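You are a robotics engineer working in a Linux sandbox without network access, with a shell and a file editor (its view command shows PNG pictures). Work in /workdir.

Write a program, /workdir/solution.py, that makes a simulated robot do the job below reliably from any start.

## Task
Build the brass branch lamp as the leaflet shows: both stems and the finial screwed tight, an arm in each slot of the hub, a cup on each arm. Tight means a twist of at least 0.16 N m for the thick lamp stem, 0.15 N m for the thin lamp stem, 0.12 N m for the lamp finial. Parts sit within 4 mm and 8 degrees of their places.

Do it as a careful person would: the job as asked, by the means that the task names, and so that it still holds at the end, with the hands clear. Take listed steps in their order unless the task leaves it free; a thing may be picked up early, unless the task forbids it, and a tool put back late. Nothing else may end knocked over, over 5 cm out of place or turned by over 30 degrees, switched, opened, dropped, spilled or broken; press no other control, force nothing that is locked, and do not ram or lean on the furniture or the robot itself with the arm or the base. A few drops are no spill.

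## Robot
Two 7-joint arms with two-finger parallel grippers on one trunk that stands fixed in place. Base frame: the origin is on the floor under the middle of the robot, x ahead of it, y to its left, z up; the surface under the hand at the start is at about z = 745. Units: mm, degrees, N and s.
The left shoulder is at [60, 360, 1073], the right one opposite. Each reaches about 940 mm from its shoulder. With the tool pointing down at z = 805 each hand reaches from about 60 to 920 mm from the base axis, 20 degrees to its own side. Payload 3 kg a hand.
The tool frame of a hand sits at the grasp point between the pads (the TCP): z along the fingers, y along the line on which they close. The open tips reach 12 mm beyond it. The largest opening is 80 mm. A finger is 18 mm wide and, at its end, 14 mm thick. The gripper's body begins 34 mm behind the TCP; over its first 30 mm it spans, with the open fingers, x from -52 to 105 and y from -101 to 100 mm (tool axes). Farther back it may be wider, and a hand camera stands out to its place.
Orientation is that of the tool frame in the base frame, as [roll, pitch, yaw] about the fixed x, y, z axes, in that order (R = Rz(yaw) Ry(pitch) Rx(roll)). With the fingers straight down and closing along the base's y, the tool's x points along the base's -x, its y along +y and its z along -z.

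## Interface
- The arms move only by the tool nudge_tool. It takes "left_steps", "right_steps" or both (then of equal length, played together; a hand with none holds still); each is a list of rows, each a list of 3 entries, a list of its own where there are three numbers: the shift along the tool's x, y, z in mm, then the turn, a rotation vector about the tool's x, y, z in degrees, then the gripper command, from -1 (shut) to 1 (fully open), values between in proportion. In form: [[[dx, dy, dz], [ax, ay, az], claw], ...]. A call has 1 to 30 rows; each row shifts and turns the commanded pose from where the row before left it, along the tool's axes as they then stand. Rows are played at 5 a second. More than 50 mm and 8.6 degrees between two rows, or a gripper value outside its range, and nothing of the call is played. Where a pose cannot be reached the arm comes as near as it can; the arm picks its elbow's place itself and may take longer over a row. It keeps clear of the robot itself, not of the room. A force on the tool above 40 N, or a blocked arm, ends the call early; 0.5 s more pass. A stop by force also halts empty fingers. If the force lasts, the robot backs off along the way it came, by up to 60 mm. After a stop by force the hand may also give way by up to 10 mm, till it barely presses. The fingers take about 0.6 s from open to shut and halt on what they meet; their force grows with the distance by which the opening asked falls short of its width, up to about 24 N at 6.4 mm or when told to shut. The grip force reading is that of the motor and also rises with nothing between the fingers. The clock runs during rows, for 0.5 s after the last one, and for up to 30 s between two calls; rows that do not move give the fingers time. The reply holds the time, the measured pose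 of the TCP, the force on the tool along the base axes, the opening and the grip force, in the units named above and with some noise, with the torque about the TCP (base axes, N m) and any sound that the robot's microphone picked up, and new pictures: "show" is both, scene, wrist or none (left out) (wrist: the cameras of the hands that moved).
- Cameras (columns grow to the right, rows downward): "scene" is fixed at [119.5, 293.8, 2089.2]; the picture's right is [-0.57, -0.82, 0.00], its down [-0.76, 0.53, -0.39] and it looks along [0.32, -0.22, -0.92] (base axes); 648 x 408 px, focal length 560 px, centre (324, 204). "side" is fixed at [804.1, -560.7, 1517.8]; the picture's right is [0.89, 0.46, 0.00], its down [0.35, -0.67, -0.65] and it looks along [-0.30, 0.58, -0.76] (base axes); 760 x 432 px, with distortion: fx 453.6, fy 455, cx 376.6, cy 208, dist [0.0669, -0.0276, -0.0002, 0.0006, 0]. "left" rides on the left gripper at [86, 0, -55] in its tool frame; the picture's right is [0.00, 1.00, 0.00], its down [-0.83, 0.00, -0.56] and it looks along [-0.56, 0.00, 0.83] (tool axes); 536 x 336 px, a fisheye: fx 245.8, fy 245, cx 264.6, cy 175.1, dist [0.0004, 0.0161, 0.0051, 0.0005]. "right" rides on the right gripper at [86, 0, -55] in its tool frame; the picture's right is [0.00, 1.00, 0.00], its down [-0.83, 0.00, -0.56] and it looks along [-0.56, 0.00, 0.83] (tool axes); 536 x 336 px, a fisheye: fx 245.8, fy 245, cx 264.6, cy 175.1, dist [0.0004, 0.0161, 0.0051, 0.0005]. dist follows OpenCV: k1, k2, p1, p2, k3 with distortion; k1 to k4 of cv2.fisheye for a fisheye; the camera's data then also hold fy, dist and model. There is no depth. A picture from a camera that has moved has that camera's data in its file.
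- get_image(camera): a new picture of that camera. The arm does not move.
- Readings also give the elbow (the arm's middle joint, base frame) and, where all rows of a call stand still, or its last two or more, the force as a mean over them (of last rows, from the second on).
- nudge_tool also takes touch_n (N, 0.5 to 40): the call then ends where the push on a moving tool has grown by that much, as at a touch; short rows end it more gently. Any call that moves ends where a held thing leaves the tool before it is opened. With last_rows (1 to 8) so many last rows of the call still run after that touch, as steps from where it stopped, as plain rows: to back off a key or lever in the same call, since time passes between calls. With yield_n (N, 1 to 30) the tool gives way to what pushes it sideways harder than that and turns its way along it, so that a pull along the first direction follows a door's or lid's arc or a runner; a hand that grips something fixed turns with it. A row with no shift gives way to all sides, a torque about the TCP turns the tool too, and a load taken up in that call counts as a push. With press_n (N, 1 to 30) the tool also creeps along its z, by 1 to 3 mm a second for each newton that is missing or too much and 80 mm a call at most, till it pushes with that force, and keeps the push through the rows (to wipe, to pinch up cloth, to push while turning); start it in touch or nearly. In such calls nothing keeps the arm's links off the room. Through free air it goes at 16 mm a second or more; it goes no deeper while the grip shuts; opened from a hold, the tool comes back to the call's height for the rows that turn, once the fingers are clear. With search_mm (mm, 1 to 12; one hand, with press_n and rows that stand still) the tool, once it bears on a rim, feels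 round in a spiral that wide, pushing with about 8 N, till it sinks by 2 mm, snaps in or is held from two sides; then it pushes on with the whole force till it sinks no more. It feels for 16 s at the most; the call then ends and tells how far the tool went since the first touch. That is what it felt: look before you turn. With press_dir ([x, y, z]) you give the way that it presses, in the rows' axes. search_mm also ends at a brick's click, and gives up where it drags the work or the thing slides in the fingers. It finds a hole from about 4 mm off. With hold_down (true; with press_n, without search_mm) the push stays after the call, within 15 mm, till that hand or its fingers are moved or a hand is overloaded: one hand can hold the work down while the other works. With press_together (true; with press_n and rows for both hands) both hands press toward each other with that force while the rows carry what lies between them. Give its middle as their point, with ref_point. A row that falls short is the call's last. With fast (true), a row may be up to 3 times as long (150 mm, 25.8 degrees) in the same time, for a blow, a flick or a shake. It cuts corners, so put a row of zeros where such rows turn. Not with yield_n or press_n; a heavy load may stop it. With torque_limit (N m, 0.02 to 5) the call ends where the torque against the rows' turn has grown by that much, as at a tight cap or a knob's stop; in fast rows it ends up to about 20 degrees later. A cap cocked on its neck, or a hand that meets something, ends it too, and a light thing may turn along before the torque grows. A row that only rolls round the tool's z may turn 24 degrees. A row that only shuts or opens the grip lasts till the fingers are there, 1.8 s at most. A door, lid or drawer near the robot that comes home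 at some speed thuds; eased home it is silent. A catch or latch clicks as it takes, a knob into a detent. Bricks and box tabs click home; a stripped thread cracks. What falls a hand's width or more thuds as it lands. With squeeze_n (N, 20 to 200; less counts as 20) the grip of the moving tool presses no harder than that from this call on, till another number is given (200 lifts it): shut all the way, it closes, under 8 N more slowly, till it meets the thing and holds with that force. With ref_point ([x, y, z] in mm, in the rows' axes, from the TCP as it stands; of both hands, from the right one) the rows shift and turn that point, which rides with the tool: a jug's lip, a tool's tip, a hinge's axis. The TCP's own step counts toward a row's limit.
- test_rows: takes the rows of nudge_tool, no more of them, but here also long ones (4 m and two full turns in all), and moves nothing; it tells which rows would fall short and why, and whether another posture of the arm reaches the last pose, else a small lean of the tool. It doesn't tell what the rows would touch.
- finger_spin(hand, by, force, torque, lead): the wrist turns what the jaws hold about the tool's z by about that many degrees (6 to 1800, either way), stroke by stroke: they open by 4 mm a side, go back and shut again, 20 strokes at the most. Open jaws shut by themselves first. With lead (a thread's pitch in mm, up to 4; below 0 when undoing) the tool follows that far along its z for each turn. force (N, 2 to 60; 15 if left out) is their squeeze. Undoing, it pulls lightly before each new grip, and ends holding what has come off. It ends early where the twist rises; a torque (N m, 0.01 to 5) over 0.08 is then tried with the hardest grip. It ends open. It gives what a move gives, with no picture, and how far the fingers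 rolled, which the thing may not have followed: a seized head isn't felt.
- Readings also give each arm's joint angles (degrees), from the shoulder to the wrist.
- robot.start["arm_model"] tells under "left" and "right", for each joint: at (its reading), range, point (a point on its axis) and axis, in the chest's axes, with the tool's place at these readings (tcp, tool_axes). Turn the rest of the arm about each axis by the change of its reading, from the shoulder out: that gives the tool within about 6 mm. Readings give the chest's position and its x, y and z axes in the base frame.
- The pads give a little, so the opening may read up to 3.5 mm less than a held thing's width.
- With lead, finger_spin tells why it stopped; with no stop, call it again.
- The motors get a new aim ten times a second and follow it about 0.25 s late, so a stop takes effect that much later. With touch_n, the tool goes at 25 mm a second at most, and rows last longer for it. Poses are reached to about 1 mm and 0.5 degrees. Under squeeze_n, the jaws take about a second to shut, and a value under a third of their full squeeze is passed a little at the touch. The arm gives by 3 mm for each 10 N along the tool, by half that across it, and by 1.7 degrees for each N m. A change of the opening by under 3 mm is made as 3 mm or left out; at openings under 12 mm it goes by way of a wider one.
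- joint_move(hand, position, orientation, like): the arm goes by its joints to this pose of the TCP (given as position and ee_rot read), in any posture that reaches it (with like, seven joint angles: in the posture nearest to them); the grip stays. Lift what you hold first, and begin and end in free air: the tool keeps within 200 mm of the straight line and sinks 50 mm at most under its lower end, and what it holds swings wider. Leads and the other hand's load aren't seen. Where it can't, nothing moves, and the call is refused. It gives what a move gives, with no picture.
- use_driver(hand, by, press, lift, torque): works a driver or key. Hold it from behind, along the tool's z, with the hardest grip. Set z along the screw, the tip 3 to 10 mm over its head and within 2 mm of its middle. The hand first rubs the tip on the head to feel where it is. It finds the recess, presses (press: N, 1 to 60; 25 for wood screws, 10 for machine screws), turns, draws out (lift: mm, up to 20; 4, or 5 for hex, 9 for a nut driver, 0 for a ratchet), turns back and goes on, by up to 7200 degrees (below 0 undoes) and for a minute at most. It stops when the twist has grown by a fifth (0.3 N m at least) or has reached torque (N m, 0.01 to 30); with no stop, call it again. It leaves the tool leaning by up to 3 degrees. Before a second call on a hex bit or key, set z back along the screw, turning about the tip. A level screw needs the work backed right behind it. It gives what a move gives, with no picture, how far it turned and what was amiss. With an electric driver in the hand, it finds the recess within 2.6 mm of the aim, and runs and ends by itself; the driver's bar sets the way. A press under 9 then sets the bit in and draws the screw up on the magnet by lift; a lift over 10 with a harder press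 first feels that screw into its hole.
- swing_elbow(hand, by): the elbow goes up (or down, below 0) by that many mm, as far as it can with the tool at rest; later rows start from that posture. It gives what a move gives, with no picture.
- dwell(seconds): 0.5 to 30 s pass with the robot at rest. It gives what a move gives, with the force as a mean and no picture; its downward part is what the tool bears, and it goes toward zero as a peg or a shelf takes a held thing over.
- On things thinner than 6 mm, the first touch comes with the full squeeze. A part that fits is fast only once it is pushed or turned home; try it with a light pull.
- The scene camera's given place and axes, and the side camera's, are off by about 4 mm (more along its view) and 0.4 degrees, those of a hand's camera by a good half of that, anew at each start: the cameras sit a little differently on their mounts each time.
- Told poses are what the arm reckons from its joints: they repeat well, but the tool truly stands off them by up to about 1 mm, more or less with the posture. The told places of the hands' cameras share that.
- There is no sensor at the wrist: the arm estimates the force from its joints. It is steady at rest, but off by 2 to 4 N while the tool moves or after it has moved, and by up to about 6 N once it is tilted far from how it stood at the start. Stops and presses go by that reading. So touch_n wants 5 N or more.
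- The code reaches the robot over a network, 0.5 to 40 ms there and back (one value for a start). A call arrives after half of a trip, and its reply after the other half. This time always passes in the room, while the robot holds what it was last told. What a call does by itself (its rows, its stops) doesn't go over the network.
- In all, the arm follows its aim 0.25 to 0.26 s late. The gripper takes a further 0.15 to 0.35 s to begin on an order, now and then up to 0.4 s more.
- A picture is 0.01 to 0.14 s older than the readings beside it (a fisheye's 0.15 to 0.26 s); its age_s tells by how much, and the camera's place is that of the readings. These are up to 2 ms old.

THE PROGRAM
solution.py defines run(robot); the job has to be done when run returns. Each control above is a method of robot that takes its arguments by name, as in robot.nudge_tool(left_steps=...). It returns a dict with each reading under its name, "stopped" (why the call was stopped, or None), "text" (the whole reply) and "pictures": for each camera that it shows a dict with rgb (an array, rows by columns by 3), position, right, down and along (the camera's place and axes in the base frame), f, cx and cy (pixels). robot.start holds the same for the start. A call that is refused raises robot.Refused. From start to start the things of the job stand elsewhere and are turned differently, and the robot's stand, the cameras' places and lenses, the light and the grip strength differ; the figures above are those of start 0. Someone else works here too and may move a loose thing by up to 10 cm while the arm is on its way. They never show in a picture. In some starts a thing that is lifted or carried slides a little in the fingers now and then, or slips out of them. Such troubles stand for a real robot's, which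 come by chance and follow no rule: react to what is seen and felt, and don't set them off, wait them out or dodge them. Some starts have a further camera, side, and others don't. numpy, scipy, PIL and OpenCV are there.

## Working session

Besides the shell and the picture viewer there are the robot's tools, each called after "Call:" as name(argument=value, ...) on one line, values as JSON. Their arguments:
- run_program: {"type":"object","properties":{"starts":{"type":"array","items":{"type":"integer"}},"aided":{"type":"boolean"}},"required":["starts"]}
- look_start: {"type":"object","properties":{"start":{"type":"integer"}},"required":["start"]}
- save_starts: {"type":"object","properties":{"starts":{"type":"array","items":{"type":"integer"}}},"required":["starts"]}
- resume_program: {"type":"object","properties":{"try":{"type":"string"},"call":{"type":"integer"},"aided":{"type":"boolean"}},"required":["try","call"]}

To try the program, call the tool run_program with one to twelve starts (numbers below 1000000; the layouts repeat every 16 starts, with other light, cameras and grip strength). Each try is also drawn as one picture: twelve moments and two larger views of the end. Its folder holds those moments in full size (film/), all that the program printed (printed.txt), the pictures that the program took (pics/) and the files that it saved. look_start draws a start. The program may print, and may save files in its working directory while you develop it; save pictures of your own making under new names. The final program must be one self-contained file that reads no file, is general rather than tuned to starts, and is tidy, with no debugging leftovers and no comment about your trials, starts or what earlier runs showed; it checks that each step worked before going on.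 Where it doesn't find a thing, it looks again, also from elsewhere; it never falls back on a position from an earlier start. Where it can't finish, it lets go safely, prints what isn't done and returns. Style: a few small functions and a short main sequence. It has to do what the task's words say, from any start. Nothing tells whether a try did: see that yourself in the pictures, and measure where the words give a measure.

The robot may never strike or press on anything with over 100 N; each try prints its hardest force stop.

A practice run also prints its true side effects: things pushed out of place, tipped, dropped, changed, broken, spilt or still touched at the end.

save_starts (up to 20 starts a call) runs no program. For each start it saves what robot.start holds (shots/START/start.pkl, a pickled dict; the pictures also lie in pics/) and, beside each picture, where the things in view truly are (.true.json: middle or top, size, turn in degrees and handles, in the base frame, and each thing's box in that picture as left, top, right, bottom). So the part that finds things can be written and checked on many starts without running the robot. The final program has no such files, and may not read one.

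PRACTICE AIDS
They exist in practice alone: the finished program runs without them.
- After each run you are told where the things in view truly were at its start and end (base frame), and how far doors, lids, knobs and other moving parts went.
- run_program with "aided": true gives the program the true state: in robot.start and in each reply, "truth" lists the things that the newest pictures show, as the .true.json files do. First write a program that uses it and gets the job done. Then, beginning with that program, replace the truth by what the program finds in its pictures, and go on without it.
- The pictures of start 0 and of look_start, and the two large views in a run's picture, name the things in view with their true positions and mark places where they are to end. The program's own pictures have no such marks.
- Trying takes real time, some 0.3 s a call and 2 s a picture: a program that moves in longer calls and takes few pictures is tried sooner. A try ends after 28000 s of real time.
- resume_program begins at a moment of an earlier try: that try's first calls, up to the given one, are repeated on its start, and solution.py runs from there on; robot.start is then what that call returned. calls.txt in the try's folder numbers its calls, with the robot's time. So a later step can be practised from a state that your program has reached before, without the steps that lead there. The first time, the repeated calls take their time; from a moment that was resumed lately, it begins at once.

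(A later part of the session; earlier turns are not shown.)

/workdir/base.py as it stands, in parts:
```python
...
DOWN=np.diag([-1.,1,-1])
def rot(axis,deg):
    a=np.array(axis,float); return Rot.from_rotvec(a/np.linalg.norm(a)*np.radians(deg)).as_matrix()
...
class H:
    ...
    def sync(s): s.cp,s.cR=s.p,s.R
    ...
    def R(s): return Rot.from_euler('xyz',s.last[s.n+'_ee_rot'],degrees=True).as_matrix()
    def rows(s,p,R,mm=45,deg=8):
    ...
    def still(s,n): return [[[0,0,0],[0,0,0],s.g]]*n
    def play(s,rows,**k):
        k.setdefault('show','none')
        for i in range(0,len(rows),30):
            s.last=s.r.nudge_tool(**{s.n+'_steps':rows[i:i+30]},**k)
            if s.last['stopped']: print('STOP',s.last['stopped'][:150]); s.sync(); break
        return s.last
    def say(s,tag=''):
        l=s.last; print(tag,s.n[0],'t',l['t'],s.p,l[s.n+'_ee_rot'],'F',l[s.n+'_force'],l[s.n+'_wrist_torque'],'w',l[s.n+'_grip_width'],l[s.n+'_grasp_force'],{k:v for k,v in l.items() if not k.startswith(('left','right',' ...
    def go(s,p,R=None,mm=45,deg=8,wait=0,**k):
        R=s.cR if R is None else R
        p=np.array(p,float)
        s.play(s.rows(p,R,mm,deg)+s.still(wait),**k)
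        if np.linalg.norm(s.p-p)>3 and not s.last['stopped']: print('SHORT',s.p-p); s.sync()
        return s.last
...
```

Call:
resume_program(try="007_start11", call=21)

```text
start 11: the program ran to its end; ended at 137 s after 21 calls; force stops 0; side effects: none; picture: runs/008_start11/film.png
truly, at the start (base frame, mm): slotted lamp hub middle [718.0, -152.0, 764.0], turned -67.0 degrees; lamp arm middle [513.0, 274.0, 756.0], turned 84.0 degrees; lamp arm middle [540.0, 214.0, 767.0], turned -133.0 degrees; lamp arm middle [518.0, 143.0, 756.0], turned -4.0 degrees; lamp arm middle [716.0, 227.0, 776.0], turned -90.0 degrees; lamp arm middle [771.0, 227.0, 776.0], turned -90.0 degrees; wick cup middle [523.0, -169.0, 766.0], turned 80.0 degrees; wick cup middle [654.0, -304.0, 766.0], turned -161.0 degrees; wick cup middle [762.0, -234.0, 766.0], turned -127.0 degrees; wick cup middle [567.0, -323.0, 766.0], turned 65.0 degrees; wick cup middle [752.0, -315.0, 766.0], turned 125.0 degrees; top dish middle [596.0, 366.0, 765.0], turned -111.0 degrees; thick lamp stem middle [571.0, -101.0, 798.0], turned -90.0 degrees; thin lamp stem middle [631.0, -161.0, 800.0], turned -90.0 degrees; lamp finial middle [612.0, -92.0, 765.0], turned 39.0 degrees; lamp foot middle [691.0, 29.0, 773.0], turned -90.0 degrees
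truly, at the end (base frame, mm): slotted lamp hub middle [718.0, -152.0, 764.0], turned -67.0 degrees; lamp arm middle [513.0, 274.0, 756.0], turned 84.0 degrees; lamp arm middle [540.0, 215.0, 767.0], turned -133.0 degrees; lamp arm middle [517.0, 143.0, 756.0], turned -4.0 degrees; lamp arm middle [716.0, 227.0, 776.0], turned -90.0 degrees; lamp arm middle [771.0, 227.0, 776.0], turned -90.0 degrees; wick cup middle [523.0, -169.0, 766.0], turned 80.0 degrees; wick cup middle [654.0, -304.0, 766.0], turned -161.0 degrees; wick cup middle [762.0, -234.0, 766.0], turned -127.0 degrees; wick cup middle [567.0, -323.0, 766.0], turned 65.0 degrees; wick cup middle [752.0, -315.0, 766.0], turned 125.0 degrees; top dish middle [596.0, 366.0, 765.0], turned -111.0 degrees; thick lamp stem middle [691.0, 31.0, 830.0], turned 119.0 degrees; thin lamp stem middle [631.0, -161.0, 800.0], turned -90.0 degrees; lamp finial middle [612.0, -92.0, 765.0], turned 39.0 degrees; lamp foot middle [691.0, 31.0, 773.0], turned 119.0 degrees
0.   30.9 846. ] [-180.0, -0.1, 160.3] F [-1.9, 1.3, 0.2] [-0.4, -0.34, 0.02] w 50.2 0.0 
back r t 117.6 [689.7  30.9 846.2] [179.8, 0.0, 0.6] F [-0.6, 0.6, 1.4] [-0.28, -0.22, 0.02] w 50.2 0.1 
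real 26.251347541809082
shut r t 119.2 [689.8  30.8 845.9] [179.8, 0.0, 0.6] F [0.3, 1.4, 1.2] [-0.29, -0.18, 0.14] w 33.2 37.3 
STOP stopped in row 5 (right hand): the torque grew by the amount asked; the commanded pose is now the measured one
turn r t 121.3 [690.2  30.6 845.7] [179.8, 0.1, -82.9] F [-0.3, 2.6, 0.5] [-0.39, -0.19, -0.33] w 33.2 37.3 
real 40.0984525680542
STOP stopped in row 2 (right hand): the torque grew by the amount asked; the commanded pose is now the measured one
turn r t 122.2 [690.2  30.9 845.7] [179.8, 0.2, -93.9] F [-0.9, 2.1, 1.2] [-0.31, -0.19, -0.05] w 33.2 37.4 
real 43.929842472076416
open r t 123.3 [690.2  30.9 845.7] [179.8, 0.2, -93.9] F [-0.3, 1.6, 0.9] [-0.29, -0.17, 0.03] w 50.2 0.0 
back r t 126.9 [690.2  30.6 845.7] [-179.9, 0.0, 88.7] F [-0.9, 1.4, -0.5] [-0.55, -0.1, -0.03] w 50.2 0.1 
real 51.66878390312195
shut r t 128.6 [690.2  30.7 845.7] [-179.9, 0.0, 88.8] F [-0.9, 1.4, -0.4] [-0.54, -0.11, -0.02] w 33.2 36.9 
STOP stopped in row 2 (right hand): the torque grew by the amount asked; the commanded pose is now the measured one
turn r t 129.3 [690.   30.7 845.7] [-179.9, 0.0, 86.4] F [-1.8, 1.4, 0.8] [-0.25, -0.21, 0.07] w 33.2 37.0 
real 61.59036874771118
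STOP stopped in row 2 (right hand): the torque grew by the amount asked; the commanded pose is now the measured one
turn r t 130.2 [689.7  30.9 845.7] [-179.9, 0.0, 76.3] F [-2.0, 0.8, -0.8] [-0.22, -0.28, -0.1] w 33.2 36.8 
real 66.28152561187744
open r t 131.4 [689.7  30.9 845.8] [-179.9, 0.0, 76.2] F [-1.7, 0.4, -0.7] [-0.23, -0.29, -0.05] w 50.2 0.1 
back r t 132.1 [689.5  31.2 845.9] [-179.9, -0.1, 89.2] F [-1.3, 1.7, -0.2] [-0.4, -0.13, 0.06] w 50.2 0.0 
real 69.95448422431946
shut r t 133.5 [689.9  30.8 845.6] [-179.9, -0.1, 89.1] F [-0.6, 1.5, -0.1] [-0.36, -0.08, 0.06] w 33.3 37.2 
STOP stopped in row 2 (right hand): the torque grew by the amount asked; the commanded pose is now the measured one
turn r t 134.4 [690.1  30.6 845.7] [-179.9, -0.1, 78.1] F [-0.6, 0.4, 0.5] [-0.37, -0.28, 0.44] w 33.3 36.7 
real 78.34101915359497
turn r t 135.9 [690.3  30.9 845.6] [-179.9, -0.1, -21.9] F [-0.3, 1.8, 3.4] [-0.21, -0.29, 0.03] w 33.3 36.7 
real 84.7145688533783
open r t 137.1 [689.8  31.  844.8] [-179.9, -0.1, -22.4] F [-0.8, 1.3, 0.1] [-0.3, -0.3, 0.08] w 50.3 0.2
```

```bash
cd /workdir; d=$(ls -d runs/* | tail -1); head -30 $d/printed.txt
```

```text
back r t 109.2 [690.4  30.7 846.4] [-179.9, -0.1, -79.8] F [0.6, 0.0, 1.1] [-0.2, 0.15, -0.09] w 51.4 0.1 
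real 2.221017599105835
shut r t 110.8 [689.9  31.1 846.5] [180.0, -0.1, -79.8] F [0.6, 0.0, 1.2] [-0.18, 0.08, -0.09] w 33.2 37.2 
STOP stopped in row 4 (right hand): the torque grew by the amount asked; the commanded pose is now the measured one
turn r t 112.4 [689.9  31.  846.2] [180.0, -0.1, -135.0] F [-0.6, 2.0, 0.7] [-0.35, -0.22, -0.05] w 33.2 37.3 
real 14.941549062728882
STOP stopped in row 4 (right hand): the torque grew by the amount asked; the commanded pose is now the measured one
turn r t 113.9 [690.  31. 846.] [-180.0, -0.1, 160.3] F [-2.4, 1.9, 0.5] [-0.43, -0.32, 0.04] w 33.2 36.7 
real 21.343091249465942
open r t 115.1 [690.   30.9 846. ] [-180.0, -0.1, 160.3] F [-1.9, 1.3, 0.2] [-0.4, -0.34, 0.02] w 50.2 0.0 
back r t 117.6 [689.7  30.9 846.2] [179.8, 0.0, 0.6] F [-0.6, 0.6, 1.4] [-0.28, -0.22, 0.02] w 50.2 0.1 
real 26.251347541809082
shut r t 119.2 [689.8  30.8 845.9] [179.8, 0.0, 0.6] F [0.3, 1.4, 1.2] [-0.29, -0.18, 0.14] w 33.2 37.3 
STOP stopped in row 5 (right hand): the torque grew by the amount asked; the commanded pose is now the measured one
turn r t 121.3 [690.2  30.6 845.7] [179.8, 0.1, -82.9] F [-0.3, 2.6, 0.5] [-0.39, -0.19, -0.33] w 33.2 37.3 
real 40.0984525680542
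STOP stopped in row 2 (right hand): the torque grew by the amount asked; the commanded pose is now the measured one
turn r t 122.2 [690.2  30.9 845.7] [179.8, 0.2, -93.9] F [-0.9, 2.1, 1.2] [-0.31, -0.19, -0.05] w 33.2 37.4 
real 43.929842472076416
open r t 123.3 [690.2  30.9 845.7] [179.8, 0.2, -93.9] F [-0.3, 1.6, 0.9] [-0.29, -0.17, 0.03] w 50.2 0.0 
back r t 126.9 [690.2  30.6 845.7] [-179.9, 0.0, 88.7] F [-0.9, 1.4, -0.5] [-0.55, -0.1, -0.03] w 50.2 0.1 
real 51.66878390312195
shut r t 128.6 [690.2  30.7 845.7] [-179.9, 0.0, 88.8] F [-0.9, 1.4, -0.4] [-0.54, -0.11, -0.02] w 33.2 36.9 
STOP stopped in row 2 (right hand): the torque grew by the amount asked; the commanded pose is now the measured one
turn r t 129.3 [690.   30.7 845.7] [-179.9, 0.0, 86.4] F [-1.8, 1.4, 0.8] [-0.25, -0.21, 0.07] w 33.2 37.0 
real 61.59036874771118
STOP stopped in row 2 (right hand): the torque grew by the amount asked; the commanded pose is now the measured one
turn r t 130.2 [689.7  30.9 845.7] [-179.9, 0.0, 76.3] F [-2.0, 0.8, -0.8] [-0.22, -0.28, -0.1] w 33.2 36.8 
real 66.28152561187744
open r t 131.4 [689.7  30.9 845.8] [-179.9, 0.0, 76.2] F [-1.7, 0.4, -0.7] [-0.23, -0.29, -0.05] w 50.2 0.1 
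```

```bash
cd /workdir
cat > exp.py <<'E'
def run(robot):
    L=H(robot,'left'); R=H(robot,'right')
    def tz(): return R.last['right_wrist_torque'][2]
    def steps(n,d,tag,**k):
        out=[]
        for i in range(n):
            R.play([[[0,0,0],[0,0,d],R.g]],**k); out.append(tz())
        print(tag,out); R.sync(); R.say()
    R.g=50/40-1
    R.go(R.cp,DOWN@rot(Z,-100),deg=23)
    steps(6,4,'open cw'); steps(4,-4,'open ccw')
    R.g=-1; R.play(R.still(1)); R.say('shut')
    steps(12,20,'shut cw')
    steps(8,3,'shut cw small')
    R.g=50/40-1; R.play(R.still(1)); R.play([[[0,0,0],[0,0,-20],R.g]]*8); R.sync()
    steps(3,3,'open cw')
    R.g=-1; R.play(R.still(1)); R.say('shut')
    steps(6,3,'shut cw small')
    R.play(R.still(4),press_n=15); R.say('press')
    steps(6,3,'press cw small',press_n=15)
    R.sync(); R.go(R.p+[0,0,4],wait=2); R.say('unload')
    R.go(R.p+[0,0,15],mm=5,wait=2); R.say('lift')
    R.go(R.p+[0,0,-15],mm=5,wait=2); R.say('down')
    for i in range(4):
        R.go(R.cp+[0,2,0]); R.say('drag')
E
cat base.py exp.py > solution.py
```

```text
(no output)
```

Call:
resume_program(try="007_start11", call=21)

```text
start 11: the program ran to its end; ended at 157 s after 58 calls; force stops 0; side effects: samai stem thick is still touched; picture: runs/009_start11/film.png
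truly, at the start (base frame, mm): slotted lamp hub middle [718.0, -152.0, 764.0], turned -67.0 degrees; lamp arm middle [513.0, 274.0, 756.0], turned 84.0 degrees; lamp arm middle [540.0, 214.0, 767.0], turned -133.0 degrees; lamp arm middle [518.0, 143.0, 756.0], turned -4.0 degrees; lamp arm middle [716.0, 227.0, 776.0], turned -90.0 degrees; lamp arm middle [771.0, 227.0, 776.0], turned -90.0 degrees; wick cup middle [523.0, -169.0, 766.0], turned 80.0 degrees; wick cup middle [654.0, -304.0, 766.0], turned -161.0 degrees; wick cup middle [762.0, -234.0, 766.0], turned -127.0 degrees; wick cup middle [567.0, -323.0, 766.0], turned 65.0 degrees; wick cup middle [752.0, -315.0, 766.0], turned 125.0 degrees; top dish middle [596.0, 366.0, 765.0], turned -111.0 degrees; thick lamp stem middle [571.0, -101.0, 798.0], turned -90.0 degrees; thin lamp stem middle [631.0, -161.0, 800.0], turned -90.0 degrees; lamp finial middle [612.0, -92.0, 765.0], turned 39.0 degrees; lamp foot middle [691.0, 29.0, 773.0], turned -90.0 degrees
truly, at the end (base frame, mm): slotted lamp hub middle [718.0, -152.0, 764.0], turned -67.0 degrees; lamp arm middle [513.0, 274.0, 756.0], turned 84.0 degrees; lamp arm middle [541.0, 215.0, 767.0], turned -133.0 degrees; lamp arm middle [517.0, 143.0, 756.0], turned -4.0 degrees; lamp arm middle [716.0, 227.0, 776.0], turned -90.0 degrees; lamp arm middle [771.0, 227.0, 776.0], turned -90.0 degrees; wick cup middle [523.0, -169.0, 766.0], turned 80.0 degrees; wick cup middle [654.0, -304.0, 766.0], turned -161.0 degrees; wick cup middle [762.0, -234.0, 766.0], turned -127.0 degrees; wick cup middle [567.0, -323.0, 766.0], turned 65.0 degrees; wick cup middle [752.0, -315.0, 766.0], turned 125.0 degrees; top dish middle [596.0, 366.0, 765.0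], turned -111.0 degrees; thick lamp stem middle [691.0, 37.0, 830.0], turned -143.0 degrees; thin lamp stem middle [631.0, -161.0, 800.0], turned -90.0 degrees; lamp finial middle [612.0, -92.0, 765.0], turned 39.0 degrees; lamp foot middle [691.0, 37.0, 773.0], turned -143.0 degrees
open cw [0.03, 0.17, 0.01, 0.1, 0.14, 0.03]
 r t 113.5 [690.5  30.7 846.6] [-179.9, 0.0, -103.9] F [-1.3, 1.1, -0.4] [-0.26, -0.14, 0.03] w 51.4 0.0 
open ccw [0.08, 0.02, 0.15, 0.2]
 r t 116.4 [689.9  30.3 846.9] [-179.9, 0.0, -87.8] F [-0.2, 1.3, 1.1] [-0.41, -0.2, 0.2] w 51.4 0.0 
shut r t 118.0 [689.8  30.2 846.4] [-179.9, 0.0, -87.8] F [-0.3, 1.5, 0.6] [-0.34, -0.2, 0.19] w 33.3 36.8 
shut cw [0.0, 0.24, -0.06, 0.19, 0.03, 0.15, 0.02, 0.22, 0.21, 0.13, -0.01, 0.24]
 r t 127.7 [690.1  30.1 845.9] [-179.4, -0.1, 64.6] F [-1.3, -4.2, 0.2] [-0.1, 0.07, 0.24] w 33.3 37.8 
shut cw small [-0.01, 0.01, -0.04, 0.01, -0.04, 0.01, -0.04, -0.02]
 r t 133.5 [689.3  30.6 845.9] [-179.5, -0.1, 64.5] F [1.3, -1.3, -0.1] [-0.21, 0.08, -0.02] w 33.3 36.8 
open cw [0.06, -0.11, -0.06]
 r t 138.9 [689.7  31.2 846.7] [180.0, 0.1, -144.6] F [-0.6, 1.4, 0.3] [-0.37, -0.24, -0.06] w 50.3 0.1 
shut r t 140.3 [689.8  30.9 846.7] [-180.0, 0.1, -144.5] F [-1.0, 1.2, 0.0] [-0.35, -0.3, -0.08] w 33.2 36.9 
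shut cw small [0.41, 0.49, 0.62, 0.67, 0.53, 0.43]
 r t 144.7 [689.7  30.8 846.8] [-180.0, 0.0, -161.8] F [-1.8, 0.8, 0.4] [-0.36, -0.22, 0.43] w 33.2 36.8 
press r t 146.0 [689.8  30.8 846.8] [-180.0, 0.0, -161.8] F [-5.9, -1.6, 14.6] [-0.47, -0.12, 0.38] w 33.2 37.0 
press cw small [0.68, 0.76, 0.68, 0.73, 0.82, 0.64]
 r t 150.4 [691.   31.7 845.4] [179.9, 0.4, -179.8] F [0.2, 1.1, 13.7] [-0.25, -0.06, 0.64] w 33.4 37.0 
SHORT [ 0.  0. -4.]
unload r t 151.5 [691.   31.7 845.4] [179.9, 0.4, -179.9] F [2.7, 3.1, 7.6] [-0.38, -0.14, 0.41] w 33.3 36.6 
SHORT [ -1.2  -0.8 -11.9]
lift r t 153.1 [689.8  30.9 848.5] [179.9, -0.1, 179.6] F [-1.1, 1.5, -20.8] [-0.41, -0.12, 0.09] w 33.3 37.1 
SHORT [ 0.5  0.2 12. ]
down r t 154.6 [690.3  31.1 845.5] [179.9, 0.2, 179.6] F [-0.7, 0.2, 4.6] [-0.74, -0.08, 0.17] w 33.3 37.1 
drag r t 155.3 [690.3  31.1 845.5] [179.9, 0.1, 179.6] F [-5.6, -4.8, 5.8] [-0.73, -0.13, 0.21] w 33.3 36.9 
SHORT [ 0.5 -3.   0. ]
drag r t 156.0 [690.8  32.1 845.5] [179.9, 0.2, 179.6] F [-5.7, -6.7, 6.7] [-0.56, -0.18, 0.02] w 33.3 37.0 
drag r t 156.8 [691.1  34.5 845.7] [179.9, 0.2, 179.5] F [-2.1, -5.2, 5.3] [-0.49, -0.05, -0.02] w 33.3 37.0 
drag r t 157.5 [691.6  37.1 845.6] [179.9, 0.4, 179.5] F [0.0, -5.0, 4.7] [-0.48, -0.23, -0.06] w 33.3 37.3
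```

```bash
cd /workdir; d=$(ls -d runs/* | tail -1); head -8 $d/printed.txt
```

```text
open cw [0.03, 0.17, 0.01, 0.1, 0.14, 0.03]
 r t 113.5 [690.5  30.7 846.6] [-179.9, 0.0, -103.9] F [-1.3, 1.1, -0.4] [-0.26, -0.14, 0.03] w 51.4 0.0 
open ccw [0.08, 0.02, 0.15, 0.2]
 r t 116.4 [689.9  30.3 846.9] [-179.9, 0.0, -87.8] F [-0.2, 1.3, 1.1] [-0.41, -0.2, 0.2] w 51.4 0.0 
shut r t 118.0 [689.8  30.2 846.4] [-179.9, 0.0, -87.8] F [-0.3, 1.5, 0.6] [-0.34, -0.2, 0.19] w 33.3 36.8 
shut cw [0.0, 0.24, -0.06, 0.19, 0.03, 0.15, 0.02, 0.22, 0.21, 0.13, -0.01, 0.24]
 r t 127.7 [690.1  30.1 845.9] [-179.4, -0.1, 64.6] F [-1.3, -4.2, 0.2] [-0.1, 0.07, 0.24] w 33.3 37.8 
shut cw small [-0.01, 0.01, -0.04, 0.01, -0.04, 0.01, -0.04, -0.02]
```

```bash
cd /workdir
cat > exp.py <<'E'
CAM=np.array([86,0,-55.])
def run(robot):
    L=H(robot,'left'); R=H(robot,'right')
    t0=time.time()
    c=robot.start['pictures']['scene']
    rgb=c['rgb'].astype(float); m=((rgb[...,1]>1.25*rgb[...,0])&(rgb[...,1]>1.1*rgb[...,2])).astype(np.uint8)
    pts=[]
    for n in ('left','right'):
        c=robot.start['pictures'][n]
        gx,gy=np.meshgrid(np.arange(300,1000,4.),np.arange(-600,700,4.))
        P=np.stack([gx,gy,gx*0+753],-1)
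        Q=(P-c['position'])@np.array([c['right'],c['down'],c['along']]).T
        r=np.hypot(Q[...,0],Q[...,1])+1e-9; th=np.arctan2(r,Q[...,2]); t2=th*th; k=c['dist']
        d=th*(1+t2*(k[0]+t2*(k[1]+t2*(k[2]+t2*k[3]))))/r
        im=cv2.remap(c['rgb'],(c['cx']+c['f']*Q[...,0]*d).astype('f'),(c['cy']+c['fy']*Q[...,1]*d).astype('f'),1).astype(float)
        m=((im[...,1]>1.25*im[...,0]+3)&(im[...,1]>1.1*im[...,2])).astype(np.uint8)
        m=cv2.morphologyEx(m,cv2.MORPH_OPEN,np.ones((5,5),np.uint8))
        pts.append(P[m>0])
    pts=np.vstack(pts); lo=np.percentile(pts,0.3,0); hi=np.percentile(pts,99.7,0); xb,yb=(lo+hi)[:2]/2; print('board',lo,hi,xb,yb)
    def both(a,b,fast=False):
        ra=L.rows(*a,deg=23 if fast else 8); rb=R.rows(*b,deg=23 if fast else 8); n=max(len(ra),len(rb))+2
        ra+=L.still(n-len(ra)); rb+=R.still(n-len(rb))
        L.last=R.last=robot.nudge_tool(left_steps=ra,right_steps=rb,show='wrist')
        print(L.last['t'],L.last['stopped'],L.p-a[0],R.p-b[0],list(L.last['pictures']))
    def v(x,y,el):
        Rm=DOWN@rot(Y,el-56); return np.array([xb+x,yb+y,985])-Rm@CAM,Rm
    both(v(-110,110,75),v(-110,-310,75))
    both(v(-40,110,58),v(-40,-310,58))
    both(v(-40,310,58),v(-40,-110,58))
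    both(v(-110,310,75),v(-110,-110,75))
    pl=np.array([xb-60,yb+270,890]); pr=np.array([xb-60,yb-230,890])
    both((pl,DOWN),(pr,DOWN))
    for a in (90,0,-90):
        both((pl,rot(Z,a)@DOWN),(pr,rot(Z,a)@DOWN),True)
    L.g=R.g=-1
    both((pl,rot(Z,-90)@DOWN),(pr,rot(Z,-90)@DOWN))
    print('real',time.time()-t0)
E
cat base.py exp.py > solution.py
```

```text
(no output)
```

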